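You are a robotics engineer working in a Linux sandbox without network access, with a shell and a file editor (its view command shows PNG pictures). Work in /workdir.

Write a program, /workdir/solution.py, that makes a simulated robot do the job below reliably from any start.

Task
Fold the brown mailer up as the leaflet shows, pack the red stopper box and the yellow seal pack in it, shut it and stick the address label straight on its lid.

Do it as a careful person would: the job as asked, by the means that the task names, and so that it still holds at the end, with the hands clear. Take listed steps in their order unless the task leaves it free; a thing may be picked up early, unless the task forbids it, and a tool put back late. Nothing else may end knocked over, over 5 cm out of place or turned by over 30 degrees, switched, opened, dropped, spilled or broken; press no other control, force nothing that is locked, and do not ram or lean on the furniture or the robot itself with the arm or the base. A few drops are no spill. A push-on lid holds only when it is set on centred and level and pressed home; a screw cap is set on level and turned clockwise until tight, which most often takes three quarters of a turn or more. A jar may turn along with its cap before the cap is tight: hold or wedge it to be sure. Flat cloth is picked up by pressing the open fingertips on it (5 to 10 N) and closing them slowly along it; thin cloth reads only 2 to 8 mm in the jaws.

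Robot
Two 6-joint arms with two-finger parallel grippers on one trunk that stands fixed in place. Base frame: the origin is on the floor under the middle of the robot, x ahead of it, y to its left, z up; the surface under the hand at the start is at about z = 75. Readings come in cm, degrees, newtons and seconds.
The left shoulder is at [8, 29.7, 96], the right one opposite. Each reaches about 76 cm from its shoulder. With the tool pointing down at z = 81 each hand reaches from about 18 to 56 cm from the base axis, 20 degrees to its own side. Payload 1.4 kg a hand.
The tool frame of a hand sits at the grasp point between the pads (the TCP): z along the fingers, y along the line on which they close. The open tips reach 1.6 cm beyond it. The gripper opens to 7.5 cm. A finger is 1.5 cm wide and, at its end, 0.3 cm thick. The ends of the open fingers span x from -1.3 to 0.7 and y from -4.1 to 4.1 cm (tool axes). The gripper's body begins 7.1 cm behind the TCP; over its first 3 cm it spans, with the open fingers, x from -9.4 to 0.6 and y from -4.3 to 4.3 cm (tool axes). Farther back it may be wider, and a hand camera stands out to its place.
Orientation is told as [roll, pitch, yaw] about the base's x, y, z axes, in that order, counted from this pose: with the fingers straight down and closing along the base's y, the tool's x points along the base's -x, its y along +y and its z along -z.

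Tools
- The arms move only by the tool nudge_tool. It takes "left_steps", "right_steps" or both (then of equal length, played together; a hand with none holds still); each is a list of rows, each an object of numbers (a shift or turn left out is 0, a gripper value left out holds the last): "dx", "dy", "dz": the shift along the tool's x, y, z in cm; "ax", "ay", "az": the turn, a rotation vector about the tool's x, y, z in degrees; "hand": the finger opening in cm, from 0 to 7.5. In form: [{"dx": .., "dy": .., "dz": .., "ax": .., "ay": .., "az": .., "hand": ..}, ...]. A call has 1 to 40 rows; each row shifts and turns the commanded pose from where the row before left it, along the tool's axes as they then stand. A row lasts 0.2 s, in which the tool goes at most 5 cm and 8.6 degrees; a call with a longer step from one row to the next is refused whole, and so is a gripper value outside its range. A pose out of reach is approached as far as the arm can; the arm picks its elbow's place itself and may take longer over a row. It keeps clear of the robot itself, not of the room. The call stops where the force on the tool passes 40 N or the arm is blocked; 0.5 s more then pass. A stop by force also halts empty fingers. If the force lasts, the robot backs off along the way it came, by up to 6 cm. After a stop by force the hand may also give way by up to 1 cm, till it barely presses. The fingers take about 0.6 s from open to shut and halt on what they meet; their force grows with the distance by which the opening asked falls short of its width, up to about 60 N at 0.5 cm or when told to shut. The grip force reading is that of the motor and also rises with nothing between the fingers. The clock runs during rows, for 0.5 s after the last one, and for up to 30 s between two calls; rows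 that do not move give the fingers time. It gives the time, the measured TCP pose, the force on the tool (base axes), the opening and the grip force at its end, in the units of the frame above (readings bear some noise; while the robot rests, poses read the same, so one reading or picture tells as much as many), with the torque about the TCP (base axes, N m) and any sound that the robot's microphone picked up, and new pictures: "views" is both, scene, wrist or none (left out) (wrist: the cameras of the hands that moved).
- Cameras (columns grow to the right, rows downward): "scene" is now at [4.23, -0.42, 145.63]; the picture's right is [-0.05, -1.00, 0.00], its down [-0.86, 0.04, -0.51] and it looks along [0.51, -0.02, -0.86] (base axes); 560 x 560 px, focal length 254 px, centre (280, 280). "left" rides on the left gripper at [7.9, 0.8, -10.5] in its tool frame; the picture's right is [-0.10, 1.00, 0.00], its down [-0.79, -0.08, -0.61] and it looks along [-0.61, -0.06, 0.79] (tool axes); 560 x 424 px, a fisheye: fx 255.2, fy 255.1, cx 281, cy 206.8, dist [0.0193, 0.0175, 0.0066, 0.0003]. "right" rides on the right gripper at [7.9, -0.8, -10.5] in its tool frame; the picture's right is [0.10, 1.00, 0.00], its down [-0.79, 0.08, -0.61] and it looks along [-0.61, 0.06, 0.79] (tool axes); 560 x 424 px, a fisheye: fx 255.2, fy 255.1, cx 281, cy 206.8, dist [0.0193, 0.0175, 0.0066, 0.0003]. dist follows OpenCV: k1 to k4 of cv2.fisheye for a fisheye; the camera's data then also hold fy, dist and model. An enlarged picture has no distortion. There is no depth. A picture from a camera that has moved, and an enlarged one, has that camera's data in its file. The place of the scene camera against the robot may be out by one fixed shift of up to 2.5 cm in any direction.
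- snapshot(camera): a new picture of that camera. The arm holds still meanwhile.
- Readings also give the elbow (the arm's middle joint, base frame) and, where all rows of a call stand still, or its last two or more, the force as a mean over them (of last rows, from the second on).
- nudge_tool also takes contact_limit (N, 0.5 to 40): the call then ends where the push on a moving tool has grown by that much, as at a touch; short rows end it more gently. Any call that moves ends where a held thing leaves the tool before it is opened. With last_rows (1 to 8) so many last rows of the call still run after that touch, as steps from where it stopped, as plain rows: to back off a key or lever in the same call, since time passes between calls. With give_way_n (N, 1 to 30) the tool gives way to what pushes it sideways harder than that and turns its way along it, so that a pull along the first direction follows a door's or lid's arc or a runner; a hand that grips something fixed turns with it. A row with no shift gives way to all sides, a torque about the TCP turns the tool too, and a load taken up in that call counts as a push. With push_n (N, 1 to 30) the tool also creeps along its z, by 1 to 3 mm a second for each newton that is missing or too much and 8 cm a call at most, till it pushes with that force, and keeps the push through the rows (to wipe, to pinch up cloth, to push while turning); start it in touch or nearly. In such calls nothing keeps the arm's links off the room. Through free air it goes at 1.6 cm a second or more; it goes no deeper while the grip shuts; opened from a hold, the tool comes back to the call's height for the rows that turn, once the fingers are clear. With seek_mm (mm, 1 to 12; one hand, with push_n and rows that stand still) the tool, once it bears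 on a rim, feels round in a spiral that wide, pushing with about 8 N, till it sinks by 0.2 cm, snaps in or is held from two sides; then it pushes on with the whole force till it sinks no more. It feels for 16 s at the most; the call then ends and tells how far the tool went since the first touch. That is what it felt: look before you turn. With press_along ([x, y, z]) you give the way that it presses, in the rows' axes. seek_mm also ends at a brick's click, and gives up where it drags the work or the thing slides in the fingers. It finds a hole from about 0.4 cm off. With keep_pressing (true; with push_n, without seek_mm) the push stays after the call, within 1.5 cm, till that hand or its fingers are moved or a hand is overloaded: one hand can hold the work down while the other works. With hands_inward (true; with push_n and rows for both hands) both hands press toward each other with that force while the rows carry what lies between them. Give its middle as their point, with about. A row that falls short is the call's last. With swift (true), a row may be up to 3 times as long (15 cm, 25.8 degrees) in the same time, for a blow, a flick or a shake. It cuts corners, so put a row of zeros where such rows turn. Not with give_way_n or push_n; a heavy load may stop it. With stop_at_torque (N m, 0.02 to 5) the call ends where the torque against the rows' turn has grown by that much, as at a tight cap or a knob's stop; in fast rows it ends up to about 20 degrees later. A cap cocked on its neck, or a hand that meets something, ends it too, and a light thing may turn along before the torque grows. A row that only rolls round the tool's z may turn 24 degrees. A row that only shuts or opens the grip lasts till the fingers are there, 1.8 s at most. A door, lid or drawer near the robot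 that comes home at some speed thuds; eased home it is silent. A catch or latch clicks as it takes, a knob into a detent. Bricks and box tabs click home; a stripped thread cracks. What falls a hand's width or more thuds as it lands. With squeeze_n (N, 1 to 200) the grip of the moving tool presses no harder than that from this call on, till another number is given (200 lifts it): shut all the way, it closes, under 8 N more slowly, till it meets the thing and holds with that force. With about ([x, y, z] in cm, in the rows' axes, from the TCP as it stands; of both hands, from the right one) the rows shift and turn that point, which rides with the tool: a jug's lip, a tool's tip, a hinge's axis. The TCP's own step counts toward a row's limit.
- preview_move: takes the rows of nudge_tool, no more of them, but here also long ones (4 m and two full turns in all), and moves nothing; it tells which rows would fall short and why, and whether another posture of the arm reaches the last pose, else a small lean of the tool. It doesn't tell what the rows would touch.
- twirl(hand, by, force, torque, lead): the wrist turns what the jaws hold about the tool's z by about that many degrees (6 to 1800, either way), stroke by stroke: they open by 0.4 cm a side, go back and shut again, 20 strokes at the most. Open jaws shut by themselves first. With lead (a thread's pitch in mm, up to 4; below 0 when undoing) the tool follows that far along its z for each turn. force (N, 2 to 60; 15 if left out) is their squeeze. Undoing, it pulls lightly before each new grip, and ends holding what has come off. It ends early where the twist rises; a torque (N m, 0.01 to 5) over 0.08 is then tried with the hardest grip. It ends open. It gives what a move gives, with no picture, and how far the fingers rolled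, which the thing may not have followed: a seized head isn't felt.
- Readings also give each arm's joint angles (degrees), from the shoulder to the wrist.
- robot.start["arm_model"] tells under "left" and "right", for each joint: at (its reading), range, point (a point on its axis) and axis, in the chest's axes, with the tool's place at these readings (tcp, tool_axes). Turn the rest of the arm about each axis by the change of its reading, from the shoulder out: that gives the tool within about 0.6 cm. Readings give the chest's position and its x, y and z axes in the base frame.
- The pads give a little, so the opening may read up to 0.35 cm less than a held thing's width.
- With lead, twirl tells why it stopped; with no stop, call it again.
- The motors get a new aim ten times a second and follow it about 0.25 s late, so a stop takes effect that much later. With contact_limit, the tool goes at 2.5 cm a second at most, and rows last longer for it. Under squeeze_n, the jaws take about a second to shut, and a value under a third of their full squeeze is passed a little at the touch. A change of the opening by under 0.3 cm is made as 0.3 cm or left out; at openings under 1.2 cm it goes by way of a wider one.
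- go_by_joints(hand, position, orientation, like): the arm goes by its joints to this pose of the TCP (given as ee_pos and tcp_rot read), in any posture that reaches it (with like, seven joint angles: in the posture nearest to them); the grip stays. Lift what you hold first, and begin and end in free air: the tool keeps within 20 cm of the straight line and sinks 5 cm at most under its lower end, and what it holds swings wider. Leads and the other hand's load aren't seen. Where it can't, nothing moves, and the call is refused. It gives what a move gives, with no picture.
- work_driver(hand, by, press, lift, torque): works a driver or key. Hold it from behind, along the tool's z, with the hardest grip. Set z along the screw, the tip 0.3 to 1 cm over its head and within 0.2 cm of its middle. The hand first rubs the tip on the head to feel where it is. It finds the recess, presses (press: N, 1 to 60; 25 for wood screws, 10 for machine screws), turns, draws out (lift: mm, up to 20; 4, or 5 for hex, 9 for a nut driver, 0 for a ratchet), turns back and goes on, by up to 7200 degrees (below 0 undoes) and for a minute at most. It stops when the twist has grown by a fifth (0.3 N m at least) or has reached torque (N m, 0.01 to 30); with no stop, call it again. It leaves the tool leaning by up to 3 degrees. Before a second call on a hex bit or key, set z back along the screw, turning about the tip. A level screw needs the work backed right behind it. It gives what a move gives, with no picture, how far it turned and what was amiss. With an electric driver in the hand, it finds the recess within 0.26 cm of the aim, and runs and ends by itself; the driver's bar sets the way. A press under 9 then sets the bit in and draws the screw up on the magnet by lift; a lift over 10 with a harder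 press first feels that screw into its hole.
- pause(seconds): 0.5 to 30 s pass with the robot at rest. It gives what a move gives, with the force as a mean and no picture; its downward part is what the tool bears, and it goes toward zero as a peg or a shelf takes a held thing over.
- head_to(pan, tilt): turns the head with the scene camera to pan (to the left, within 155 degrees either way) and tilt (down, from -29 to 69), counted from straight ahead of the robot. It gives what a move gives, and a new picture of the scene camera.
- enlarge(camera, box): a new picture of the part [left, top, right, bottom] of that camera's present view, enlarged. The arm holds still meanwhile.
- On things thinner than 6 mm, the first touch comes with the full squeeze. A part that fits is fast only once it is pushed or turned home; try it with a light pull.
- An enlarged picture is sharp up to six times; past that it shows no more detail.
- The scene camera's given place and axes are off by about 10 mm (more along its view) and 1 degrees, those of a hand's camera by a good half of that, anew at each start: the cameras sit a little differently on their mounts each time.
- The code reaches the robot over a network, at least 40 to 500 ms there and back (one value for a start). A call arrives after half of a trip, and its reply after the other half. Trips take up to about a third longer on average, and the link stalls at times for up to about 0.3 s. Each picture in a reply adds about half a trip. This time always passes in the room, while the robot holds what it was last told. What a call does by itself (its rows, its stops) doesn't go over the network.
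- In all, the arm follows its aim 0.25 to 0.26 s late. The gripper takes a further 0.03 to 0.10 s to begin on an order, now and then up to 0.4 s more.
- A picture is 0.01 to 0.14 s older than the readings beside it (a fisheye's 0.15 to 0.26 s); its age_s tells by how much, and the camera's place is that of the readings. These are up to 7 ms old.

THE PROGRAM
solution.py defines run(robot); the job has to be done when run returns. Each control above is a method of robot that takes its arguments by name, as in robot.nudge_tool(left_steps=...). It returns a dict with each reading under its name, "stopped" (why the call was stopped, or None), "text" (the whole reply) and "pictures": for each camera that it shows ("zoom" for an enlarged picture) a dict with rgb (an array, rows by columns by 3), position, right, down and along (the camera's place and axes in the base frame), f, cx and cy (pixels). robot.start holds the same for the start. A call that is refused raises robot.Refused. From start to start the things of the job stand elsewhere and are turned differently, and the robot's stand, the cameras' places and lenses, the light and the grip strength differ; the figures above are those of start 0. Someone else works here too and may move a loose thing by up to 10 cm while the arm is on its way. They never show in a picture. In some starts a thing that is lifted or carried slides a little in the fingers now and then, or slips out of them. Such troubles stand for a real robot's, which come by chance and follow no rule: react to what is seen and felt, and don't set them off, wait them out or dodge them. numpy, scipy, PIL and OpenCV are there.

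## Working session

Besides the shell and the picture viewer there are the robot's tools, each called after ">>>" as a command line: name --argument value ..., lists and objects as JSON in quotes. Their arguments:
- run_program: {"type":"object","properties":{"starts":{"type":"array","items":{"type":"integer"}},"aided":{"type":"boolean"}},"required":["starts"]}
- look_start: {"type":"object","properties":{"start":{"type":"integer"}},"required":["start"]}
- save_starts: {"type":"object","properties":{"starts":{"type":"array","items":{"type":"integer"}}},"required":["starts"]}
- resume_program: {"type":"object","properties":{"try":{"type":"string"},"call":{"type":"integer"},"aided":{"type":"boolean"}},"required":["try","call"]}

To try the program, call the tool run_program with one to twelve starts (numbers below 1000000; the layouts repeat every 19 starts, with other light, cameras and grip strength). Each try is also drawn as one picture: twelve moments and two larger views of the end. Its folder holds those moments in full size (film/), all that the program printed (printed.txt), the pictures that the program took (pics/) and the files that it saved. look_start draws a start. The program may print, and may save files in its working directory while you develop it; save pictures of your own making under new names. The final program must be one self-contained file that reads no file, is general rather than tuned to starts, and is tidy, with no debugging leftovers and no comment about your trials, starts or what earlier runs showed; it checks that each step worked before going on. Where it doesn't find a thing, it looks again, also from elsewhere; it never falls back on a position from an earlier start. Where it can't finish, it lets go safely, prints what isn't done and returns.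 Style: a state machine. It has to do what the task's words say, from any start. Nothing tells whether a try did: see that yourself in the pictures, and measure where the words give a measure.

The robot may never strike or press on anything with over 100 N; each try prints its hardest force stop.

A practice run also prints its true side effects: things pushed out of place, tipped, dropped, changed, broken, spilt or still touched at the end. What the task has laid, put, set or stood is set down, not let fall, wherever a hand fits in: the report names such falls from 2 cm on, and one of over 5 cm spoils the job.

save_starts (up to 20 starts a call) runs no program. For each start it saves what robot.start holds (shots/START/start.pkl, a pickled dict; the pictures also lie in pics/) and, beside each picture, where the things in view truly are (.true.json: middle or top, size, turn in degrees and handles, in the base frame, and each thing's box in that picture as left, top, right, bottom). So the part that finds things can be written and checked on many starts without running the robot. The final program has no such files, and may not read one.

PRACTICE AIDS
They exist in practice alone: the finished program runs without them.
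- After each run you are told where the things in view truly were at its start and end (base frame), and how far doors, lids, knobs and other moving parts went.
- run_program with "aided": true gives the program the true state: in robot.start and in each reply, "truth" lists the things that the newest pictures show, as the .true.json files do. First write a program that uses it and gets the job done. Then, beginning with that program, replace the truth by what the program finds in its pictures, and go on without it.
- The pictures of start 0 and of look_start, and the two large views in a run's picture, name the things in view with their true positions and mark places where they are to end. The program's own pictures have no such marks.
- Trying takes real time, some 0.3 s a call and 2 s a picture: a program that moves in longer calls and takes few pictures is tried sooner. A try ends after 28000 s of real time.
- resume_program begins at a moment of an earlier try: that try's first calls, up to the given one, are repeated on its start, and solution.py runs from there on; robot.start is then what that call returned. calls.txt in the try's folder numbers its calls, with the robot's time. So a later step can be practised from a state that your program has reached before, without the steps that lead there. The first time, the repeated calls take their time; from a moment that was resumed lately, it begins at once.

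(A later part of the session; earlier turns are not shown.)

>>> run_program --starts '[1143,1152,1142,1147,1150,1144,1158,1141,1151,1146,1149,1157]' --aided true

```text
start 1143: the program ran to its end; ended at 1096 s after 549 calls; force stops 0; side effects: none; picture: runs/049_start1143/film.png
truly, at the start (base frame, cm): brown mailer middle [44.3, 1.6, 75.1], turned 158.0 degrees; red stopper box middle [55.6, 21.3, 76.4], turned -169.0 degrees; brown mailer inside top [44.1, 1.2, 75.3], turned 158.0 degrees; yellow seal pack middle [39.7, 36.7, 75.9], turned 28.0 degrees; address label middle [55.5, -36.0, 82.5], turned -112.0 degrees; brown mailer right back ear middle [29.3, -2.7, 75.1], turned to 0.0 degrees (shut 90.0, open 0.0); brown mailer right lid wing middle [26.5, -12.0, 75.1], turned to 0.0 degrees (shut 90.0, open 0.0); brown mailer right front ear middle [36.5, 15.1, 75.1], turned to -0.0 degrees (shut 90.0, open 0.0); brown mailer right outer wall middle [31.8, 6.6, 75.1], turned to 0.0 degrees (shut 90.0, open 0.0); brown mailer right wall top middle [28.2, 8.1, 75.1], turned to 0.0 degrees (shut 90.0, open 0.0); brown mailer right inner wall middle [24.7, 9.5, 75.1], turned to 0.0 degrees (shut 90.0, open 0.0); brown mailer back wall middle [40.6, -7.4, 75.1], turned to -0.0 degrees (shut 90.0, open 0.0); brown mailer lid middle [37.0, -16.2, 75.1], turned to -0.0 degrees (shut 90.0, open 0.0); brown mailer front wall middle [47.9, 10.6, 75.1], turned to 0.0 degrees (shut 90.0, open 0.0); brown mailer tuck flap middle [33.6, -24.7, 75.1], turned to -0.0 degrees (shut 90.0, open 0.0); brown mailer left lid wing middle [47.5, -20.5, 75.1], turned to 0.0 degrees (shut 90.0, open 0.0)
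truly, at the end (base frame, cm): brown mailer middle [44.4, 8.4, 75.1], turned -87.0 degrees; red stopper box middle [55.3, 33.4, 76.4], turned -156.0 degrees; brown mailer inside top [44.8, 8.4, 75.3], turned -87.0 degrees; yellow seal pack middle [31.2, 36.5, 75.9], turned 55.0 degrees; address label middle [55.5, -36.0, 82.5], turned -112.0 degrees; brown mailer left wall top middle [43.8, 17.9, 82.3], turned to 83.2 degrees (shut 90.0, open 0.0); brown mailer left front ear middle [40.5, 17.7, 78.5], turned to 89.6 degrees (shut 90.0, open 0.0); brown mailer left lid wing middle [50.7, 20.1, 88.2], turned to 0.6 degrees (shut 90.0, open 0.0); brown mailer left outer wall middle [43.8, 18.2, 78.7], turned to 89.6 degrees (shut 90.0, open 0.0); brown mailer left inner wall middle [43.8, 17.5, 78.8], turned to 96.2 degrees (shut 90.0, open 0.0); brown mailer left back ear middle [47.4, 18.1, 78.7], turned to 89.5 degrees (shut 90.0, open 0.0); red scrap tray middle [46.5, -62.0, 76.7], turned -90.0 degrees; brown mailer front wall middle [38.3, 8.0, 78.7], turned to 90.7 degrees (shut 90.0, open 0.0); brown mailer tuck flap middle [51.9, 8.8, 97.4], turned to 0.5 degrees (shut 90.0, open 0.0); label feeder middle [59.2, -37.4, 78.7], turned -112.0 degrees; brown mailer right inner wall middle [45.4, -9.2, 80.0], turned to 2.9 degrees (shut 90.0, open 0.0)
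truly, parts that move: brown mailer right back ear turns from 90 (shut) to 0 (open) degrees: 0 at the start, 0 to 172 on the way, 72.5 at the end; brown mailer right lid wing turns from 90 (shut) to 0 (open) degrees: 0 at the start, 0 to 0.3 on the way, 0.2 at the end; brown mailer right front ear turns from 90 (shut) to 0 (open) degrees: -0 at the start, -76.8 to 157.4 on the way, 83.7 at the end; brown mailer right outer wall turns from 90 (shut) to 0 (open) degrees: 0 at the start, -0.2 to 17.9 on the way, 6 at the end; brown mailer right wall top turns from 90 (shut) to 0 (open) degrees: 0 at the start, 0 to 72.1 on the way, 71.9 at the end; brown mailer right inner wall turns from 90 (shut) to 0 (open) degrees: 0 at the start, 0 to 4 on the way, 2.9 at the end; brown mailer back wall turns from 90 (shut) to 0 (open) degrees: -0 at the start, -2 to 87.4 on the way, 86.2 at the end; brown mailer lid turns from 90 (shut) to 0 (open) degrees: -0 at the start, -0.5 to 10 on the way, 0.1 at the end
Not done: the right wall; packing; shutting the lid; the label

start 1152: the program ran to its end; ended at 1143 s after 503 calls; force stops 2, the hardest at 40 N; side effects: none; picture: runs/049_start1152/film.png
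truly, at the start (base frame, cm): brown mailer middle [43.9, -4.7, 75.1], turned 141.0 degrees; red stopper box middle [39.8, 24.1, 76.4], turned 167.0 degrees; brown mailer inside top [43.7, -5.0, 75.3], turned 141.0 degrees; yellow seal pack middle [62.0, 17.2, 75.9], turned -81.0 degrees; address label middle [50.8, -35.2, 82.5], turned -81.0 degrees; brown mailer right inner wall middle [27.6, 8.7, 75.1], turned to 0.0 degrees (shut 90.0, open 0.0); brown mailer lid middle [31.7, -19.6, 75.1], turned to -0.0 degrees (shut 90.0, open 0.0); brown mailer right lid wing middle [22.9, -12.4, 75.1], turned to 0.0 degrees (shut 90.0, open 0.0); brown mailer right wall top middle [30.6, 6.3, 75.1], turned to 0.0 degrees (shut 90.0, open 0.0); brown mailer back wall middle [37.8, -12.2, 75.1], turned to -0.0 degrees (shut 90.0, open 0.0); brown mailer right back ear middle [28.4, -4.3, 75.1], turned to 0.0 degrees (shut 90.0, open 0.0); brown mailer right outer wall middle [33.6, 3.8, 75.1], turned to 0.0 degrees (shut 90.0, open 0.0); brown mailer right front ear middle [40.6, 10.5, 75.1], turned to -0.0 degrees (shut 90.0, open 0.0); brown mailer tuck flap middle [25.9, -26.6, 75.1], turned to -0.0 degrees (shut 90.0, open 0.0); brown mailer left lid wing middle [40.5, -26.8, 75.1], turned to 0.0 degrees (shut 90.0, open 0.0); brown mailer left back ear middle [47.3, -19.9, 75.1], turned to 0.0 degrees (shut 90.0, open 0.0)
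truly, at the end (base frame, cm): brown mailer middle [40.7, 7.7, 75.1], turned -86.0 degrees; red stopper box middle [41.0, 11.1, 76.7], turned -178.0 degrees; address label middle [41.3, 6.0, 82.2], turned -86.0 degrees; brown mailer left wall top middle [39.9, 17.2, 82.3], turned to 87.6 degrees (shut 90.0, open 0.0); brown mailer left outer wall middle [39.9, 17.5, 78.7], turned to 89.6 degrees (shut 90.0, open 0.0); brown mailer left lid wing middle [40.1, 16.4, 79.4], turned to 89.2 degrees (shut 90.0, open 0.0); brown mailer left inner wall middle [40.0, 16.8, 78.8], turned to 91.8 degrees (shut 90.0, open 0.0); label feeder middle [54.8, -34.5, 78.7], turned -81.0 degrees; brown mailer front wall middle [34.5, 7.2, 78.7], turned to 89.3 degrees (shut 90.0, open 0.0); brown mailer tuck flap middle [34.8, 7.2, 78.6], turned to 88.5 degrees (shut 90.0, open 0.0); brown mailer lid middle [40.7, 7.7, 82.0], turned to 91.2 degrees (shut 90.0, open 0.0)
truly, parts that move: brown mailer right inner wall turns from 90 (shut) to 0 (open) degrees: 0 at the start, -0.4 to 109.1 on the way, 96 at the end; brown mailer lid turns from 90 (shut) to 0 (open) degrees: -0 at the start, -1 to 91.2 on the way, 91.2 at the end; brown mailer right lid wing turns from 90 (shut) to 0 (open) degrees: 0 at the start, 0 to 92.6 on the way, 89.2 at the end; brown mailer right wall top turns from 90 (shut) to 0 (open) degrees: 0 at the start, -0.4 to 99.5 on the way, 83.4 at the end; brown mailer back wall turns from 90 (shut) to 0 (open) degrees: -0 at the start, -0.7 to 91.1 on the way, 91 at the end; brown mailer right back ear turns from 90 (shut) to 0 (open) degrees: 0 at the start, -0.1 to 172 on the way, 89.6 at the end; brown mailer right outer wall turns from 90 (shut) to 0 (open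) degrees: 0 at the start, -0.1 to 90.3 on the way, 89.6 at the end; brown mailer right front ear turns from 90 (shut) to 0 (open) degrees: -0 at the start, -75.2 to 159 on the way, 89.6 at the end
Trouble in fold_back_ears: stopped in row 6 (left hand): the force on the tool passed its limit at 40 N (the readings are from after the stop); the commanded pose is now the measured one
Trouble in fold_back_ears: stopped in row 4 (right hand): the force on the tool passed its limit at 40 N (the readings are from after the stop); the commanded pose is now the measured one
While letting go: a pose was out of reach
Done. The label lies 0 degrees off straight, 0.3 cm from its mark.

start 1142: the program ran to its end; ended at 958 s after 426 calls; force stops 0; side effects: none; picture: runs/049_start1142/film.png
truly, at the start (base frame, cm): brown mailer middle [41.4, 2.8, 75.1], turned -109.0 degrees; red stopper box middle [23.8, 29.3, 76.4], turned -47.0 degrees; brown mailer inside top [41.8, 2.7, 75.3], turned -109.0 degrees; yellow seal pack middle [39.1, 32.8, 75.9], turned -15.0 degrees; address label middle [33.8, -35.4, 82.5], turned -60.0 degrees; label feeder middle [37.3, -33.3, 78.7], turned -60.0 degrees; brown mailer left front ear middle [36.3, 17.5, 75.1], turned to -0.0 degrees (shut 90.0, open 0.0); brown mailer front wall middle [32.3, 5.9, 75.1], turned to 0.0 degrees (shut 90.0, open 0.0); brown mailer left outer wall middle [45.7, 15.5, 75.1], turned to 0.0 degrees (shut 90.0, open 0.0); brown mailer left wall top middle [47.0, 19.2, 75.1], turned to 0.0 degrees (shut 90.0, open 0.0); brown mailer left inner wall middle [48.2, 22.8, 75.1], turned to 0.0 degrees (shut 90.0, open 0.0); red scrap tray middle [41.5, -62.0, 76.7], turned -90.0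 degrees; brown mailer right front ear middle [28.5, -5.7, 75.1], turned to -0.0 degrees (shut 90.0, open 0.0); brown mailer right inner wall middle [34.7, -17.2, 75.1], turned to 0.0 degrees (shut 90.0, open 0.0); brown mailer left back ear middle [54.4, 11.4, 75.1], turned to 0.0 degrees (shut 90.0, open 0.0); brown mailer back wall middle [50.6, -0.3, 75.1], turned to -0.0 degrees (shut 90.0, open 0.0)
truly, at the end (base frame, cm): brown mailer middle [44.0, 6.2, 75.1], turned -88.0 degrees; red stopper box middle [43.7, 9.4, 76.7], turned 1.0 degrees; address label middle [44.9, 4.4, 82.2], turned -87.0 degrees; label feeder middle [37.3, -33.3, 78.7], turned -60.0 degrees; brown mailer left wall top middle [43.7, 15.7, 82.3], turned to 87.4 degrees (shut 90.0, open 0.0); red scrap tray middle [41.5, -62.0, 76.7], turned -90.0 degrees; brown mailer left outer wall middle [43.6, 16.0, 78.7], turned to 89.6 degrees (shut 90.0, open 0.0); brown mailer left inner wall middle [43.7, 15.3, 78.8], turned to 92.1 degrees (shut 90.0, open 0.0); brown mailer left lid wing middle [43.8, 14.9, 79.4], turned to 89.2 degrees (shut 90.0, open 0.0); brown mailer front wall middle [37.8, 5.9, 78.7], turned to 89.3 degrees (shut 90.0, open 0.0); brown mailer tuck flap middle [38.1, 6.0, 78.6], turned to 88.5 degrees (shut 90.0, open 0.0); brown mailer lid middle [44.1, 6.2, 82.0], turned to 91.2 degrees (shut 90.0, open 0.0)
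truly, parts that move: brown mailer left front ear turns from 90 (shut) to 0 (open) degrees: -0 at the start, -77.2 to 157.4 on the way, 89.5 at the end; brown mailer front wall turns from 90 (shut) to 0 (open) degrees: 0 at the start, 0 to 161.1 on the way, 89.3 at the end; brown mailer left outer wall turns from 90 (shut) to 0 (open) degrees: 0 at the start, -0.6 to 90.3 on the way, 89.6 at the end; brown mailer left wall top turns from 90 (shut) to 0 (open) degrees: 0 at the start, 0 to 99.7 on the way, 87.4 at the end; brown mailer left inner wall turns from 90 (shut) to 0 (open) degrees: 0 at the start, 0 to 109.5 on the way, 92.1 at the end; brown mailer right front ear turns from 90 (shut) to 0 (open) degrees: -0 at the start, -77.2 to 158.9 on the way, 89.5 at the end; brown mailer right inner wall turns from 90 (shut) to 0 (open) degrees: 0 at the start, 0 to 108.7 on the way, 93.9 at the end; brown mailer left back ear turns from 90 (shut) to 0 (open) degrees: 0 at the start, 0 to 172 on the way, 89.6 at the end
Trouble in shut_lid: test: before home
Done. The label lies 0 degrees off straight, 0.5 cm from its mark.

start 1147: the program ran to its end; ended at 796 s after 385 calls; force stops 0; side effects: none; picture: runs/049_start1147/film.png
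truly, at the start (base frame, cm): brown mailer middle [35.5, -0.3, 75.1], turned -110.0 degrees; red stopper box middle [31.4, 26.4, 76.4], turned -50.0 degrees; brown mailer inside top [35.8, -0.4, 75.3], turned -110.0 degrees; yellow seal pack middle [64.3, 23.7, 75.9], turned 73.0 degrees; address label middle [50.8, -41.9, 82.5], turned -82.0 degrees; brown mailer right outer wall middle [30.9, -12.9, 75.1], turned to 0.0 degrees (shut 90.0, open 0.0); brown mailer right wall top middle [29.6, -16.6, 75.1], turned to 0.0 degrees (shut 90.0, open 0.0); brown mailer left front ear middle [30.6, 14.5, 75.1], turned to -0.0 degrees (shut 90.0, open 0.0); brown mailer right inner wall middle [28.3, -20.2, 75.1], turned to 0.0 degrees (shut 90.0, open 0.0); brown mailer front wall middle [26.4, 3.0, 75.1], turned to 0.0 degrees (shut 90.0, open 0.0); brown mailer left outer wall middle [40.0, 12.3, 75.1], turned to 0.0 degrees (shut 90.0, open 0.0); brown mailer right front ear middle [22.3, -8.6, 75.1], turned to -0.0 degrees (shut 90.0, open 0.0); brown mailer right back ear middle [40.3, -15.1, 75.1], turned to 0.0 degrees (shut 90.0, open 0.0); brown mailer left wall top middle [41.3, 15.9, 75.1], turned to 0.0 degrees (shut 90.0, open 0.0); brown mailer left inner wall middle [42.6, 19.5, 75.1], turned to 0.0 degrees (shut 90.0, open 0.0); brown mailer back wall middle [44.6, -3.6, 75.1], turned to -0.0 degrees (shut 90.0, open 0.0)
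truly, at the end (base frame, cm): brown mailer middle [42.7, 5.7, 75.1], turned -85.0 degrees; red stopper box middle [43.1, 8.8, 76.7], turned 5.0 degrees; address label middle [43.8, 3.9, 82.3], turned -86.0 degrees; brown mailer left wall top middle [41.8, 15.2, 82.3], turned to 83.1 degrees (shut 90.0, open 0.0); brown mailer left front ear middle [38.4, 14.8, 78.6], turned to 89.6 degrees (shut 90.0, open 0.0); brown mailer left outer wall middle [41.8, 15.5, 78.7], turned to 89.7 degrees (shut 90.0, open 0.0); brown mailer left inner wall middle [41.9, 14.8, 78.8], turned to 96.3 degrees (shut 90.0, open 0.0); brown mailer left lid wing middle [42.0, 14.4, 79.4], turned to 89.2 degrees (shut 90.0, open 0.0); label feeder middle [54.8, -41.4, 78.7], turned -82.0 degrees; red scrap tray middle [41.5, -67.0, 76.7], turned -90.0 degrees; brown mailer front wall middle [36.5, 5.1, 78.7], turned to 89.3 degrees (shut 90.0, open 0.0); brown mailer tuck flap middle [36.8, 5.2, 78.6], turned to 88.5 degrees (shut 90.0, open 0.0); brown mailer lid middle [42.7, 5.7, 82.0], turned to 91.2 degrees (shut 90.0, open 0.0)
truly, parts that move: brown mailer right outer wall turns from 90 (shut) to 0 (open) degrees: 0 at the start, -0.3 to 90.3 on the way, 89.6 at the end; brown mailer right wall top turns from 90 (shut) to 0 (open) degrees: 0 at the start, 0 to 99.4 on the way, 85.9 at the end; brown mailer left front ear turns from 90 (shut) to 0 (open) degrees: -0 at the start, -76.4 to 158.8 on the way, 89.6 at the end; brown mailer right inner wall turns from 90 (shut) to 0 (open) degrees: 0 at the start, 0 to 107.8 on the way, 93.5 at the end; brown mailer front wall turns from 90 (shut) to 0 (open) degrees: 0 at the start, 0 to 160.8 on the way, 89.3 at the end; brown mailer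 left outer wall turns from 90 (shut) to 0 (open) degrees: 0 at the start, -0.6 to 90.3 on the way, 89.7 at the end; brown mailer right front ear turns from 90 (shut) to 0 (open) degrees: -0 at the start, -76.4 to 158.8 on the way, 89.5 at the end; brown mailer right back ear turns from 90 (shut) to 0 (open) degrees: 0 at the start, 0 to 172 on the way, 89.6 at the end
Trouble in shut_lid: test: before home
Done. The label lies 1 degrees off straight, 0.6 cm from its mark.

start 1150: the program ran to its end; ended at 858 s after 403 calls; force stops 0; side effects: none; picture: runs/049_start1150/film.png
truly, at the start (base frame, cm): brown mailer middle [37.4, -9.9, 75.1], turned -82.0 degrees; red stopper box middle [47.5, 13.5, 76.4], turned 151.0 degrees; brown mailer inside top [37.8, -9.9, 75.3], turned -82.0 degrees; yellow seal pack middle [43.4, 25.2, 75.9], turned 5.0 degrees; address label middle [46.9, -43.0, 82.5], turned -115.0 degrees; brown mailer right front ear middle [29.7, -23.4, 75.1], turned to -0.0 degrees (shut 90.0, open 0.0); brown mailer left front ear middle [26.2, 0.9, 75.1], turned to -0.0 degrees (shut 90.0, open 0.0); brown mailer right outer wall middle [39.3, -23.2, 75.1], turned to 0.0 degrees (shut 90.0, open 0.0); brown mailer right wall top middle [39.9, -27.0, 75.1], turned to 0.0 degrees (shut 90.0, open 0.0); brown mailer left wall top middle [35.0, 7.2, 75.1], turned to 0.0 degrees (shut 90.0, open 0.0); brown mailer left outer wall middle [35.6, 3.3, 75.1], turned to 0.0 degrees (shut 90.0, open 0.0); brown mailer left inner wall middle [34.5, 11.0, 75.1], turned to 0.0 degrees (shut 90.0, open 0.0); brown mailer right inner wall middle [40.4, -30.8, 75.1], turned to 0.0 degrees (shut 90.0, open 0.0); brown mailer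 front wall middle [27.9, -11.3, 75.1], turned to 0.0 degrees (shut 90.0, open 0.0); brown mailer right back ear middle [48.6, -20.7, 75.1], turned to 0.0 degrees (shut 90.0, open 0.0); brown mailer left back ear middle [45.2, 3.6, 75.1], turned to 0.0 degrees (shut 90.0, open 0.0)
truly, at the end (base frame, cm): brown mailer middle [42.9, 7.7, 75.1], turned -83.0 degrees; red stopper box middle [43.3, 10.9, 76.7], turned -174.0 degrees; address label middle [44.7, 5.8, 82.3], turned -84.0 degrees; brown mailer left wall top middle [41.8, 17.1, 82.3], turned to 89.0 degrees (shut 90.0, open 0.0); label feeder middle [50.6, -44.7, 78.7], turned -115.0 degrees; brown mailer left outer wall middle [41.8, 17.5, 78.7], turned to 89.6 degrees (shut 90.0, open 0.0); brown mailer left inner wall middle [41.9, 16.7, 78.8], turned to 90.5 degrees (shut 90.0, open 0.0); brown mailer front wall middle [36.8, 7.0, 78.7], turned to 89.3 degrees (shut 90.0, open 0.0); brown mailer tuck flap middle [37.1, 7.0, 78.6], turned to 88.5 degrees (shut 90.0, open 0.0); brown mailer lid middle [42.9, 7.7, 82.0], turned to 91.1 degrees (shut 90.0, open 0.0)
truly, parts that move: brown mailer right front ear turns from 90 (shut) to 0 (open) degrees: -0 at the start, -77.3 to 158.3 on the way, 89.5 at the end; brown mailer left front ear turns from 90 (shut) to 0 (open) degrees: -0 at the start, -77.3 to 158.5 on the way, 89.5 at the end; brown mailer right outer wall turns from 90 (shut) to 0 (open) degrees: 0 at the start, -0.3 to 90.3 on the way, 89.6 at the end; brown mailer right wall top turns from 90 (shut) to 0 (open) degrees: 0 at the start, -0.1 to 99.5 on the way, 89.4 at the end; brown mailer left wall top turns from 90 (shut) to 0 (open) degrees: 0 at the start, 0 to 99.5 on the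 way, 89 at the end; brown mailer left outer wall turns from 90 (shut) to 0 (open) degrees: 0 at the start, -1.1 to 90.3 on the way, 89.6 at the end; brown mailer left inner wall turns from 90 (shut) to 0 (open) degrees: 0 at the start, 0 to 103.8 on the way, 90.5 at the end; brown mailer right inner wall turns from 90 (shut) to 0 (open) degrees: 0 at the start, 0 to 106.2 on the way, 90 at the end
Trouble in shut_lid: test: before home
Done. The label lies 1 degrees off straight, 1.3 cm from its mark.

start 1144: the program ran to its end; ended at 912 s after 399 calls; force stops 0; side effects: none; picture: runs/049_start1144/film.png
truly, at the start (base frame, cm): brown mailer middle [43.2, 5.2, 75.1], turned -97.0 degrees; red stopper box middle [40.1, 37.0, 76.4], turned -24.0 degrees; brown mailer inside top [43.6, 5.2, 75.3], turned -97.0 degrees; yellow seal pack middle [55.1, 39.1, 75.9], turned 68.0 degrees; address label middle [57.6, -19.5, 82.5], turned -125.0 degrees; brown mailer right front ear middle [32.3, -5.8, 75.1], turned to -0.0 degrees (shut 90.0, open 0.0); brown mailer left front ear middle [35.2, 18.5, 75.1], turned to -0.0 degrees (shut 90.0, open 0.0); brown mailer right outer wall middle [41.7, -8.1, 75.1], turned to 0.0 degrees (shut 90.0, open 0.0); brown mailer front wall middle [33.6, 6.4, 75.1], turned to 0.0 degrees (shut 90.0, open 0.0); brown mailer right wall top middle [41.2, -11.9, 75.1], turned to 0.0 degrees (shut 90.0, open 0.0); brown mailer right inner wall middle [40.8, -15.7, 75.1], turned to 0.0 degrees (shut 90.0, open 0.0); brown mailer left wall top middle [45.2, 22.4, 75.1], turned to 0.0 degrees (shut 90.0, open 0.0); brown mailer left inner wall middle [45.7, 26.2, 75.1], turned to 0.0 degrees (shut 90.0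, open 0.0); brown mailer left outer wall middle [44.8, 18.5, 75.1], turned to 0.0 degrees (shut 90.0, open 0.0); brown mailer right back ear middle [51.3, -8.0, 75.1], turned to 0.0 degrees (shut 90.0, open 0.0); brown mailer left back ear middle [54.2, 16.3, 75.1], turned to 0.0 degrees (shut 90.0, open 0.0)
truly, at the end (base frame, cm): brown mailer middle [41.1, 6.4, 75.1], turned -86.0 degrees; red stopper box middle [42.0, 9.8, 76.7], turned 2.0 degrees; address label middle [42.3, 4.8, 82.2], turned -86.0 degrees; brown mailer left wall top middle [40.5, 15.9, 82.3], turned to 82.2 degrees (shut 90.0, open 0.0); brown mailer left outer wall middle [40.5, 16.3, 78.7], turned to 89.7 degrees (shut 90.0, open 0.0); brown mailer left inner wall middle [40.5, 15.6, 78.8], turned to 97.1 degrees (shut 90.0, open 0.0); brown mailer left lid wing middle [40.7, 15.2, 79.4], turned to 89.2 degrees (shut 90.0, open 0.0); red scrap tray middle [51.5, -52.0, 76.7], turned -90.0 degrees; brown mailer front wall middle [34.9, 6.0, 78.7], turned to 89.3 degrees (shut 90.0, open 0.0); brown mailer tuck flap middle [35.2, 6.1, 78.6], turned to 88.5 degrees (shut 90.0, open 0.0); brown mailer lid middle [41.1, 6.4, 82.0], turned to 91.1 degrees (shut 90.0, open 0.0)
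truly, parts that move: brown mailer right front ear turns from 90 (shut) to 0 (open) degrees: -0 at the start, -76.7 to 157.6 on the way, 89.5 at the end; brown mailer left front ear turns from 90 (shut) to 0 (open) degrees: -0 at the start, -76.7 to 159.1 on the way, 89.6 at the end; brown mailer right outer wall turns from 90 (shut) to 0 (open) degrees: 0 at the start, -0.2 to 90.4 on the way, 89.6 at the end; brown mailer front wall turns from 90 (shut) to 0 (open) degrees: 0 at the start, 0 to 160.9 on the way, 89.3 at the end; brown mailer right wall top turns from 90 (shut) to 0 (open) degrees: 0 at the start, 0 to 99.5 on the way, 90.4 at the end; brown mailer right inner wall turns from 90 (shut) to 0 (open) degrees: 0 at the start, 0 to 107.6 on the way, 89 at the end; brown mailer left wall top turns from 90 (shut) to 0 (open) degrees: 0 at the start, 0 to 99.7 on the way, 82.2 at the end; brown mailer left inner wall turns from 90 (shut) to 0 (open) degrees: 0 at the start, 0 to 111.2 on the way, 97.1 at the end
Trouble in roll_left_side: test: after roll
Done. The label lies 0 degrees off straight, 0.8 cm from its mark.

start 1158: the program ran to its end; ended at 1014 s after 450 calls; force stops 0; side effects: none; picture: runs/049_start1158/film.png
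truly, at the start (base frame, cm): brown mailer middle [41.5, -6.9, 75.1], turned -79.0 degrees; red stopper box middle [58.0, 17.6, 76.4], turned -168.0 degrees; brown mailer inside top [41.9, -6.8, 75.3], turned -79.0 degrees; yellow seal pack middle [47.1, 26.1, 75.9], turned -67.0 degrees; address label middle [41.7, -41.3, 82.5], turned -105.0 degrees; brown mailer left inner wall middle [37.4, 13.9, 75.1], turned to 0.0 degrees (shut 90.0, open 0.0); brown mailer left wall top middle [38.1, 10.1, 75.1], turned to 0.0 degrees (shut 90.0, open 0.0); brown mailer left front ear middle [29.7, 3.3, 75.1], turned to -0.0 degrees (shut 90.0, open 0.0); brown mailer left outer wall middle [38.9, 6.3, 75.1], turned to 0.0 degrees (shut 90.0, open 0.0); brown mailer front wall middle [32.0, -8.7, 75.1], turned to 0.0 degrees (shut 90.0, open 0.0); brown mailer right front ear middle [34.5, -20.7, 75.1], turned to -0.0 degrees (shut 90.0, open 0.0); brown mailer left back ear middle [48.5, 7.0, 75.1], turned to 0.0 degrees (shut 90.0, open 0.0); brown mailer right outer wall middle [44.1, -20.0, 75.1], turned to 0.0 degrees (shut 90.0, open 0.0); brown mailer right wall top middle [44.8, -23.8, 75.1], turned to 0.0 degrees (shut 90.0, open 0.0); brown mailer back wall middle [51.0, -5.0, 75.1], turned to -0.0 degrees (shut 90.0, open 0.0); brown mailer right inner wall middle [45.6, -27.6, 75.1], turned to 0.0 degrees (shut 90.0, open 0.0)
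truly, at the end (base frame, cm): brown mailer middle [43.8, 5.9, 75.1], turned -86.0 degrees; red stopper box middle [43.7, 9.0, 76.7], turned -175.0 degrees; address label middle [44.8, 4.0, 82.2], turned -87.0 degrees; label feeder middle [45.6, -42.4, 78.7], turned -105.0 degrees; brown mailer left wall top middle [43.1, 15.4, 82.3], turned to 82.1 degrees (shut 90.0, open 0.0); brown mailer left outer wall middle [43.1, 15.7, 78.7], turned to 89.7 degrees (shut 90.0, open 0.0); brown mailer left inner wall middle [43.2, 15.0, 78.8], turned to 97.4 degrees (shut 90.0, open 0.0); red scrap tray middle [41.5, -67.0, 76.7], turned -90.0 degrees; brown mailer front wall middle [37.6, 5.5, 78.7], turned to 89.3 degrees (shut 90.0, open 0.0); brown mailer tuck flap middle [37.9, 5.5, 78.6], turned to 88.5 degrees (shut 90.0, open 0.0); brown mailer lid middle [43.8, 5.9, 82.0], turned to 91.2 degrees (shut 90.0, open 0.0)
truly, parts that move: brown mailer left inner wall turns from 90 (shut) to 0 (open) degrees: 0 at the start, 0 to 110.6 on the way, 97.4 at the end; brown mailer left wall top turns from 90 (shut) to 0 (open) degrees: 0 at the start, 0 to 99.6 on the way, 82.1 at the end; brown mailer left front ear turns from 90 (shut) to 0 (open) degrees: -0 at the start, -75.2 to 157.5 on the way, 89.6 at the end; brown mailer left outer wall turns from 90 (shut) to 0 (open) degrees: 0 at the start, -0.6 to 90.3 on the way, 89.7 at the end; brown mailer front wall turns from 90 (shut) to 0 (open) degrees: 0 at the start, 0 to 160.5 on the way, 89.3 at the end; brown mailer right front ear turns from 90 (shut) to 0 (open) degrees: -0 at the start, -75.2 to 159.2 on the way, 89.6 at the end; brown mailer left back ear turns from 90 (shut) to 0 (open) degrees: 0 at the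 start, 0 to 172 on the way, 89.6 at the end; brown mailer right outer wall turns from 90 (shut) to 0 (open) degrees: 0 at the start, -0.1 to 90.3 on the way, 89.7 at the end
Trouble in roll_right_side: test: after roll
Done. The label lies 1 degrees off straight, 0.6 cm from its mark.

start 1141: the program ran to its end; ended at 803 s after 367 calls; force stops 0; side effects: none; picture: runs/049_start1141/film.png
truly, at the start (base frame, cm): brown mailer middle [42.8, 10.3, 75.1], turned -58.0 degrees; red stopper box middle [39.3, 44.2, 76.4], turned 102.0 degrees; brown mailer inside top [43.1, 10.5, 75.3], turned -58.0 degrees; yellow seal pack middle [56.3, 44.5, 75.9], turned 173.0 degrees; address label middle [57.1, -29.1, 82.5], turned -114.0 degrees; brown mailer front wall middle [34.6, 5.2, 75.1], turned to 0.0 degrees (shut 90.0, open 0.0); brown mailer right front ear middle [41.2, -5.1, 75.1], turned to -0.0 degrees (shut 90.0, open 0.0); brown mailer left wall top middle [33.6, 25.0, 75.1], turned to 0.0 degrees (shut 90.0, open 0.0); brown mailer left inner wall middle [31.6, 28.2, 75.1], turned to 0.0 degrees (shut 90.0, open 0.0); brown mailer left outer wall middle [35.7, 21.7, 75.1], turned to 0.0 degrees (shut 90.0, open 0.0); brown mailer left front ear middle [28.2, 15.6, 75.1], turned to -0.0 degrees (shut 90.0, open 0.0); brown mailer left back ear middle [44.4, 25.8, 75.1], turned to 0.0 degrees (shut 90.0, open 0.0); brown mailer right outer wall middle [49.9, -1.0, 75.1], turned to 0.0 degrees (shut 90.0, open 0.0); brown mailer right wall top middle [52.0, -4.3, 75.1], turned to 0.0 degrees (shut 90.0, open 0.0); brown mailer back wall middle [51.0, 15.5, 75.1], turned to -0.0 degrees (shut 90.0, open 0.0); brown mailer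 right inner wall middle [54.0, -7.6, 75.1], turned to 0.0 degrees (shut 90.0, open 0.0)
truly, at the end (base frame, cm): brown mailer middle [42.4, 6.6, 75.1], turned -89.0 degrees; red stopper box middle [42.2, 9.9, 76.7], turned 178.0 degrees; address label middle [43.2, 5.1, 82.2], turned -89.0 degrees; brown mailer left wall top middle [42.3, 16.2, 82.3], turned to 84.6 degrees (shut 90.0, open 0.0); brown mailer left outer wall middle [42.2, 16.5, 78.7], turned to 89.6 degrees (shut 90.0, open 0.0); brown mailer left inner wall middle [42.3, 15.8, 78.8], turned to 94.8 degrees (shut 90.0, open 0.0); brown mailer left lid wing middle [42.4, 15.4, 79.4], turned to 89.2 degrees (shut 90.0, open 0.0); red scrap tray middle [51.5, -52.0, 76.7], turned -90.0 degrees; brown mailer front wall middle [36.2, 6.6, 78.7], turned to 89.3 degrees (shut 90.0, open 0.0); brown mailer tuck flap middle [36.5, 6.6, 78.6], turned to 88.5 degrees (shut 90.0, open 0.0); brown mailer lid middle [42.4, 6.6, 82.0], turned to 91.2 degrees (shut 90.0, open 0.0)
truly, parts that move: brown mailer front wall turns from 90 (shut) to 0 (open) degrees: 0 at the start, 0 to 161.1 on the way, 89.3 at the end; brown mailer right front ear turns from 90 (shut) to 0 (open) degrees: -0 at the start, -77.3 to 158.3 on the way, 89.5 at the end; brown mailer left wall top turns from 90 (shut) to 0 (open) degrees: 0 at the start, 0 to 99.5 on the way, 84.6 at the end; brown mailer left inner wall turns from 90 (shut) to 0 (open) degrees: 0 at the start, 0 to 108.1 on the way, 94.8 at the end; brown mailer left outer wall turns from 90 (shut) to 0 (open) degrees: 0 at the start, -0.6 to 90.3 on the way, 89.6 at the end; brown mailer left front ear turns from 90 (shut) to 0 (open) degrees: -0 at the start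, -77.3 to 157.2 on the way, 89.5 at the end; brown mailer left back ear turns from 90 (shut) to 0 (open) degrees: 0 at the start, 0 to 172 on the way, 89.6 at the end; brown mailer right outer wall turns from 90 (shut) to 0 (open) degrees: 0 at the start, -0.2 to 90.3 on the way, 89.6 at the end
Done. The label lies 0 degrees off straight, 0.6 cm from its mark.

start 1151: the program ran to its end; ended at 842 s after 395 calls; force stops 0; side effects: none; picture: runs/049_start1151/film.png
truly, at the start (base frame, cm): brown mailer middle [33.3, 12.1, 75.1], turned -96.0 degrees; red stopper box middle [69.1, 27.1, 76.4], turned -125.0 degrees; brown mailer inside top [33.7, 12.1, 75.3], turned -96.0 degrees; yellow seal pack middle [51.8, 33.5, 75.9], turned 13.0 degrees; address label middle [38.4, -38.3, 82.5], turned -67.0 degrees; brown mailer right wall top middle [31.6, -5.1, 75.1], turned to 0.0 degrees (shut 90.0, open 0.0); brown mailer right inner wall middle [31.2, -8.9, 75.1], turned to 0.0 degrees (shut 90.0, open 0.0); brown mailer right outer wall middle [32.0, -1.2, 75.1], turned to 0.0 degrees (shut 90.0, open 0.0); brown mailer right front ear middle [22.5, 0.9, 75.1], turned to -0.0 degrees (shut 90.0, open 0.0); brown mailer left outer wall middle [34.7, 25.4, 75.1], turned to 0.0 degrees (shut 90.0, open 0.0); brown mailer left wall top middle [35.1, 29.3, 75.1], turned to 0.0 degrees (shut 90.0, open 0.0); brown mailer right back ear middle [41.6, -1.1, 75.1], turned to 0.0 degrees (shut 90.0, open 0.0); brown mailer left front ear middle [25.1, 25.3, 75.1], turned to -0.0 degrees (shut 90.0, open 0.0); brown mailer left inner wall middle [35.5, 33.1, 75.1], turned to 0.0 degrees (shut 90.0, open 0.0); brown mailer left back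 ear middle [44.1, 23.3, 75.1], turned to 0.0 degrees (shut 90.0, open 0.0); brown mailer front wall middle [23.7, 13.1, 75.1], turned to 0.0 degrees (shut 90.0, open 0.0)
truly, at the end (base frame, cm): brown mailer middle [41.5, 7.2, 75.1], turned -84.0 degrees; red stopper box middle [41.8, 10.4, 76.7], turned -175.0 degrees; address label middle [42.9, 5.3, 82.2], turned -84.0 degrees; label feeder middle [40.7, -37.5, 78.7], turned -72.0 degrees; brown mailer left wall top middle [40.5, 16.7, 82.3], turned to 86.7 degrees (shut 90.0, open 0.0); brown mailer left outer wall middle [40.5, 17.0, 78.7], turned to 89.6 degrees (shut 90.0, open 0.0); brown mailer left inner wall middle [40.6, 16.3, 78.8], turned to 92.7 degrees (shut 90.0, open 0.0); brown mailer left lid wing middle [40.7, 15.9, 79.4], turned to 89.2 degrees (shut 90.0, open 0.0); brown mailer front wall middle [35.3, 6.6, 78.7], turned to 89.3 degrees (shut 90.0, open 0.0); brown mailer tuck flap middle [35.6, 6.6, 78.6], turned to 88.5 degrees (shut 90.0, open 0.0); red scrap tray middle [51.5, -57.0, 76.7], turned -90.0 degrees; brown mailer lid middle [41.5, 7.2, 82.0], turned to 91.2 degrees (shut 90.0, open 0.0)
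truly, parts that move: brown mailer right wall top turns from 90 (shut) to 0 (open) degrees: 0 at the start, 0 to 99.4 on the way, 82.5 at the end; brown mailer right inner wall turns from 90 (shut) to 0 (open) degrees: 0 at the start, 0 to 108.9 on the way, 96.9 at the end; brown mailer right outer wall turns from 90 (shut) to 0 (open) degrees: 0 at the start, -0.3 to 90.3 on the way, 89.7 at the end; brown mailer right front ear turns from 90 (shut) to 0 (open) degrees: -0 at the start, -75.9 to 159.3 on the way, 89.6 at the end; brown mailer left outer wall turns from 90 (shut) to 0 (open) degrees: 0 at the start, -1 to 90.3 on the way, 89.6 at the end; brown mailer left wall top turns from 90 (shut) to 0 (open) degrees: 0 at the start, 0 to 99.5 on the way, 86.7 at the end; brown mailer right back ear turns from 90 (shut) to 0 (open) degrees: 0 at the start, 0 to 172 on the way, 89.6 at the end; brown mailer left front ear turns from 90 (shut) to 0 (open) degrees: -0 at the start, -75.9 to 157.7 on the way, 89.5 at the end
Done. The label lies 0 degrees off straight, 1.0 cm from its mark.

start 1146: the program ran to its end; ended at 855 s after 443 calls; force stops 0; side effects: none; picture: runs/049_start1146/film.png
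truly, at the start (base frame, cm): brown mailer middle [38.5, 2.5, 75.1], turned -85.0 degrees; red stopper box middle [20.7, 21.5, 76.4], turned 98.0 degrees; brown mailer inside top [38.9, 2.6, 75.3], turned -85.0 degrees; yellow seal pack middle [52.5, 33.0, 75.9], turned 44.0 degrees; address label middle [51.2, -23.1, 82.5], turned -101.0 degrees; brown mailer left wall top middle [37.2, 19.8, 75.1], turned to 0.0 degrees (shut 90.0, open 0.0); brown mailer left inner wall middle [36.9, 23.6, 75.1], turned to 0.0 degrees (shut 90.0, open 0.0); brown mailer left outer wall middle [37.5, 15.9, 75.1], turned to 0.0 degrees (shut 90.0, open 0.0); brown mailer left front ear middle [28.0, 14.0, 75.1], turned to -0.0 degrees (shut 90.0, open 0.0); brown mailer left back ear middle [47.1, 15.5, 75.1], turned to 0.0 degrees (shut 90.0, open 0.0); red scrap tray middle [41.5, -57.0, 76.7], turned -90.0 degrees; brown mailer front wall middle [28.9, 1.8, 75.1], turned to 0.0 degrees (shut 90.0, open 0.0); brown mailer back wall middle [48.2, 3.3, 75.1], turned to -0.0 degrees (shut 90.0, open 0.0); brown mailer left lid wing middle [56.8, 15.4, 75.1], turned to 0.0 degrees (shut 90.0, open 0.0); brown mailer right inner wall middle [40.2, -18.5, 75.1], turned to 0.0 degrees (shut 90.0, open 0.0); brown mailer lid middle [57.7, 4.1, 75.1], turned to -0.0 degrees (shut 90.0, open 0.0)
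truly, at the end (base frame, cm): brown mailer middle [41.4, 6.4, 75.1], turned -90.0 degrees; red stopper box middle [41.9, 9.3, 76.7], turned 0.0 degrees; brown mailer inside top [41.8, 6.4, 75.3], turned -90.0 degrees; address label middle [42.7, 4.5, 82.3], turned -90.0 degrees; red scrap tray middle [41.5, -57.0, 76.7], turned -90.0 degrees; brown mailer left wall top middle [41.4, 16.0, 82.3], turned to 88.0 degrees (shut 90.0, open 0.0); brown mailer left front ear middle [37.9, 15.9, 78.6], turned to 89.5 degrees (shut 90.0, open 0.0); brown mailer left outer wall middle [41.4, 16.3, 78.7], turned to 89.6 degrees (shut 90.0, open 0.0); brown mailer left lid wing middle [41.5, 15.2, 79.4], turned to 89.1 degrees (shut 90.0, open 0.0); brown mailer left inner wall middle [41.4, 15.6, 78.8], turned to 91.5 degrees (shut 90.0, open 0.0); label feeder middle [53.9, -24.2, 78.7], turned -100.0 degrees; brown mailer front wall middle [35.2, 6.4, 78.7], turned to 89.3 degrees (shut 90.0, open 0.0); brown mailer tuck flap middle [35.5, 6.4, 78.6], turned to 88.5 degrees (shut 90.0, open 0.0); brown mailer lid middle [41.4, 6.4, 82.0], turned to 91.2 degrees (shut 90.0, open 0.0)
truly, parts that move: brown mailer left wall top turns from 90 (shut) to 0 (open) degrees: 0 at the start, 0 to 99.5 on the way, 88 at the end; brown mailer left inner wall turns from 90 (shut) to 0 (open) degrees: 0 at the start, 0 to 108 on the way, 91.5 at the end; brown mailer left outer wall turns from 90 (shut) to 0 (open) degrees: 0 at the start, 0 to 90.3 on the way, 89.6 at the end; brown mailer left front ear turns from 90 (shut) to 0 (open) degrees: -0 at the start, -75.4 to 158.1 on the way, 89.5 at the end; brown mailer left back ear turns from 90 (shut) to 0 (open) degrees: 0 at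 the start, 0 to 172 on the way, 89.6 at the end; brown mailer front wall turns from 90 (shut) to 0 (open) degrees: 0 at the start, 0 to 160.5 on the way, 89.3 at the end; brown mailer back wall turns from 90 (shut) to 0 (open) degrees: -0 at the start, -0.9 to 91.1 on the way, 91 at the end; brown mailer left lid wing turns from 90 (shut) to 0 (open) degrees: 0 at the start, 0 to 92.7 on the way, 89.1 at the end
Trouble in pack: the red stopper box has been moved
Done. The label lies 0 degrees off straight, 1.1 cm from its mark.

start 1149: the program ran to its end; ended at 1004 s after 417 calls; force stops 0; side effects: none; picture: runs/049_start1149/film.png
truly, at the start (base frame, cm): brown mailer middle [35.9, -0.1, 75.1], turned -85.0 degrees; red stopper box middle [49.5, 30.2, 76.4], turned 166.0 degrees; brown mailer inside top [36.3, 0.0, 75.3], turned -85.0 degrees; yellow seal pack middle [71.4, 25.8, 75.9], turned 138.0 degrees; address label middle [40.9, -39.5, 82.5], turned -91.0 degrees; brown mailer left inner wall middle [33.9, 21.0, 75.1], turned to 0.0 degrees (shut 90.0, open 0.0); brown mailer left wall top middle [34.3, 17.1, 75.1], turned to 0.0 degrees (shut 90.0, open 0.0); brown mailer right front ear middle [27.5, -13.2, 75.1], turned to -0.0 degrees (shut 90.0, open 0.0); brown mailer left outer wall middle [34.6, 13.3, 75.1], turned to 0.0 degrees (shut 90.0, open 0.0); brown mailer right outer wall middle [37.1, -13.4, 75.1], turned to 0.0 degrees (shut 90.0, open 0.0); brown mailer front wall middle [26.2, -1.0, 75.1], turned to 0.0 degrees (shut 90.0, open 0.0); brown mailer right wall top middle [37.5, -17.3, 75.1], turned to 0.0 degrees (shut 90.0, open 0.0); brown mailer left back ear middle [44.3, 13.0, 75.1], turned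 to 0.0 degrees (shut 90.0, open 0.0); brown mailer left front ear middle [25.2, 11.3, 75.1], turned to -0.0 degrees (shut 90.0, open 0.0); brown mailer right inner wall middle [37.8, -21.1, 75.1], turned to 0.0 degrees (shut 90.0, open 0.0); brown mailer right back ear middle [46.5, -11.4, 75.1], turned to 0.0 degrees (shut 90.0, open 0.0)
truly, at the end (base frame, cm): brown mailer middle [42.1, 6.2, 75.1], turned -87.0 degrees; red stopper box middle [42.2, 9.2, 76.7], turned -176.0 degrees; address label middle [43.4, 4.3, 82.3], turned -87.0 degrees; label feeder middle [45.0, -39.6, 78.7], turned -91.0 degrees; brown mailer left wall top middle [41.6, 15.7, 82.3], turned to 83.9 degrees (shut 90.0, open 0.0); brown mailer left outer wall middle [41.6, 16.0, 78.7], turned to 89.6 degrees (shut 90.0, open 0.0); brown mailer left inner wall middle [41.6, 15.3, 78.8], turned to 95.6 degrees (shut 90.0, open 0.0); brown mailer left lid wing middle [41.7, 14.9, 79.4], turned to 89.1 degrees (shut 90.0, open 0.0); brown mailer front wall middle [36.0, 5.8, 78.7], turned to 89.3 degrees (shut 90.0, open 0.0); brown mailer tuck flap middle [36.3, 5.9, 78.6], turned to 88.5 degrees (shut 90.0, open 0.0); brown mailer lid middle [42.2, 6.2, 82.0], turned to 91.2 degrees (shut 90.0, open 0.0)
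truly, parts that move: brown mailer left inner wall turns from 90 (shut) to 0 (open) degrees: 0 at the start, 0 to 111.5 on the way, 95.6 at the end; brown mailer left wall top turns from 90 (shut) to 0 (open) degrees: 0 at the start, 0 to 99.5 on the way, 83.9 at the end; brown mailer right front ear turns from 90 (shut) to 0 (open) degrees: -0 at the start, -77.2 to 159.2 on the way, 89.6 at the end; brown mailer left outer wall turns from 90 (shut) to 0 (open) degrees: 0 at the start, -0.7 to 90.3 on the way, 89.6 at the end; brown mailer right outer wall turns from 90 (shut) to 0 (open) degrees: 0 at the start, -0.3 to 90.3 on the way, 89.7 at the end; brown mailer front wall turns from 90 (shut) to 0 (open) degrees: 0 at the start, 0 to 161.1 on the way, 89.3 at the end; brown mailer right wall top turns from 90 (shut) to 0 (open) degrees: 0 at the start, 0 to 99.3 on the way, 82.8 at the end; brown mailer left back ear turns from 90 (shut) to 0 (open) degrees: 0 at the start, 0 to 172 on the way, 89.6 at the end
Done. The label lies 0 degrees off straight, 0.9 cm from its mark.

start 1157: the program ran to its end; ended at 818 s after 396 calls; force stops 0; side effects: none; picture: runs/049_start1157/film.png
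truly, at the start (base frame, cm): brown mailer middle [41.4, -2.8, 75.1], turned -81.0 degrees; red stopper box middle [53.2, 23.1, 76.4], turned -175.0 degrees; brown mailer inside top [41.8, -2.7, 75.3], turned -81.0 degrees; yellow seal pack middle [75.7, 12.2, 75.9], turned -44.0 degrees; address label middle [59.4, -33.2, 82.5], turned -107.0 degrees; brown mailer right front ear middle [33.9, -16.4, 75.1], turned to -0.0 degrees (shut 90.0, open 0.0); brown mailer right outer wall middle [43.5, -16.0, 75.1], turned to 0.0 degrees (shut 90.0, open 0.0); brown mailer right wall top middle [44.1, -19.9, 75.1], turned to 0.0 degrees (shut 90.0, open 0.0); brown mailer right inner wall middle [44.7, -23.6, 75.1], turned to 0.0 degrees (shut 90.0, open 0.0); brown mailer front wall middle [31.9, -4.3, 75.1], turned to 0.0 degrees (shut 90.0, open 0.0); brown mailer right back ear middle [52.8, -13.4, 75.1], turned to 0.0 degrees (shut 90.0, open 0.0); brown mailer back wall middle [51.0, -1.3, 75.1], turned to -0.0 degrees (shut 90.0, open 0.0); brown mailer left front ear middle [30.1, 7.9, 75.1], turned to -0.0 degrees (shut 90.0, open 0.0); brown mailer right lid wing middle [62.2, -11.0, 75.1], turned to 0.0 degrees (shut 90.0, open 0.0); brown mailer left outer wall middle [39.4, 10.5, 75.1], turned to 0.0 degrees (shut 90.0, open 0.0); brown mailer left inner wall middle [38.2, 18.1, 75.1], turned to 0.0 degrees (shut 90.0, open 0.0)
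truly, at the end (base frame, cm): brown mailer middle [42.6, 7.8, 75.1], turned -87.0 degrees; red stopper box middle [42.7, 10.7, 76.7], turned -176.0 degrees; address label middle [43.1, 5.9, 82.2], turned -85.0 degrees; brown mailer left wall top middle [42.1, 17.3, 82.3], turned to 83.5 degrees (shut 90.0, open 0.0); brown mailer left outer wall middle [42.0, 17.6, 78.7], turned to 89.6 degrees (shut 90.0, open 0.0); brown mailer left inner wall middle [42.1, 16.9, 78.8], turned to 95.9 degrees (shut 90.0, open 0.0); brown mailer left lid wing middle [42.2, 16.5, 79.4], turned to 89.2 degrees (shut 90.0, open 0.0); brown mailer front wall middle [36.4, 7.5, 78.7], turned to 89.3 degrees (shut 90.0, open 0.0); brown mailer tuck flap middle [36.7, 7.5, 78.6], turned to 88.5 degrees (shut 90.0, open 0.0); brown mailer lid middle [42.6, 7.8, 82.0], turned to 91.1 degrees (shut 90.0, open 0.0)
truly, parts that move: brown mailer right front ear turns from 90 (shut) to 0 (open) degrees: -0 at the start, -75.5 to 159.5 on the way, 89.6 at the end; brown mailer right outer wall turns from 90 (shut) to 0 (open) degrees: 0 at the start, -0.3 to 90.3 on the way, 89.6 at the end; brown mailer right wall top turns from 90 (shut) to 0 (open) degrees: 0 at the start, 0 to 99.6 on the way, 83.6 at the end; brown mailer right inner wall turns from 90 (shut) to 0 (open) degrees: 0 at the start, 0 to 107.4 on the way, 95.8 at the end; brown mailer front wall turns from 90 (shut) to 0 (open) degrees: 0 at the start, 0 to 160.5 on the way, 89.3 at the end; brown mailer right back ear turns from 90 (shut) to 0 (open) degrees: 0 at the start, 0 to 172 on the way, 89.6 at the end; brown mailer back wall turns from 90 (shut) to 0 (open) degrees: -0 at the start, -0.9 to 91.1 on the way, 91.1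 at the end; brown mailer left front ear turns from 90 (shut) to 0 (open) degrees: -0 at the start, -75.5 to 159.2 on the way, 89.6 at the end
Done. The label lies 2 degrees off straight, 0.2 cm from its mark.
```

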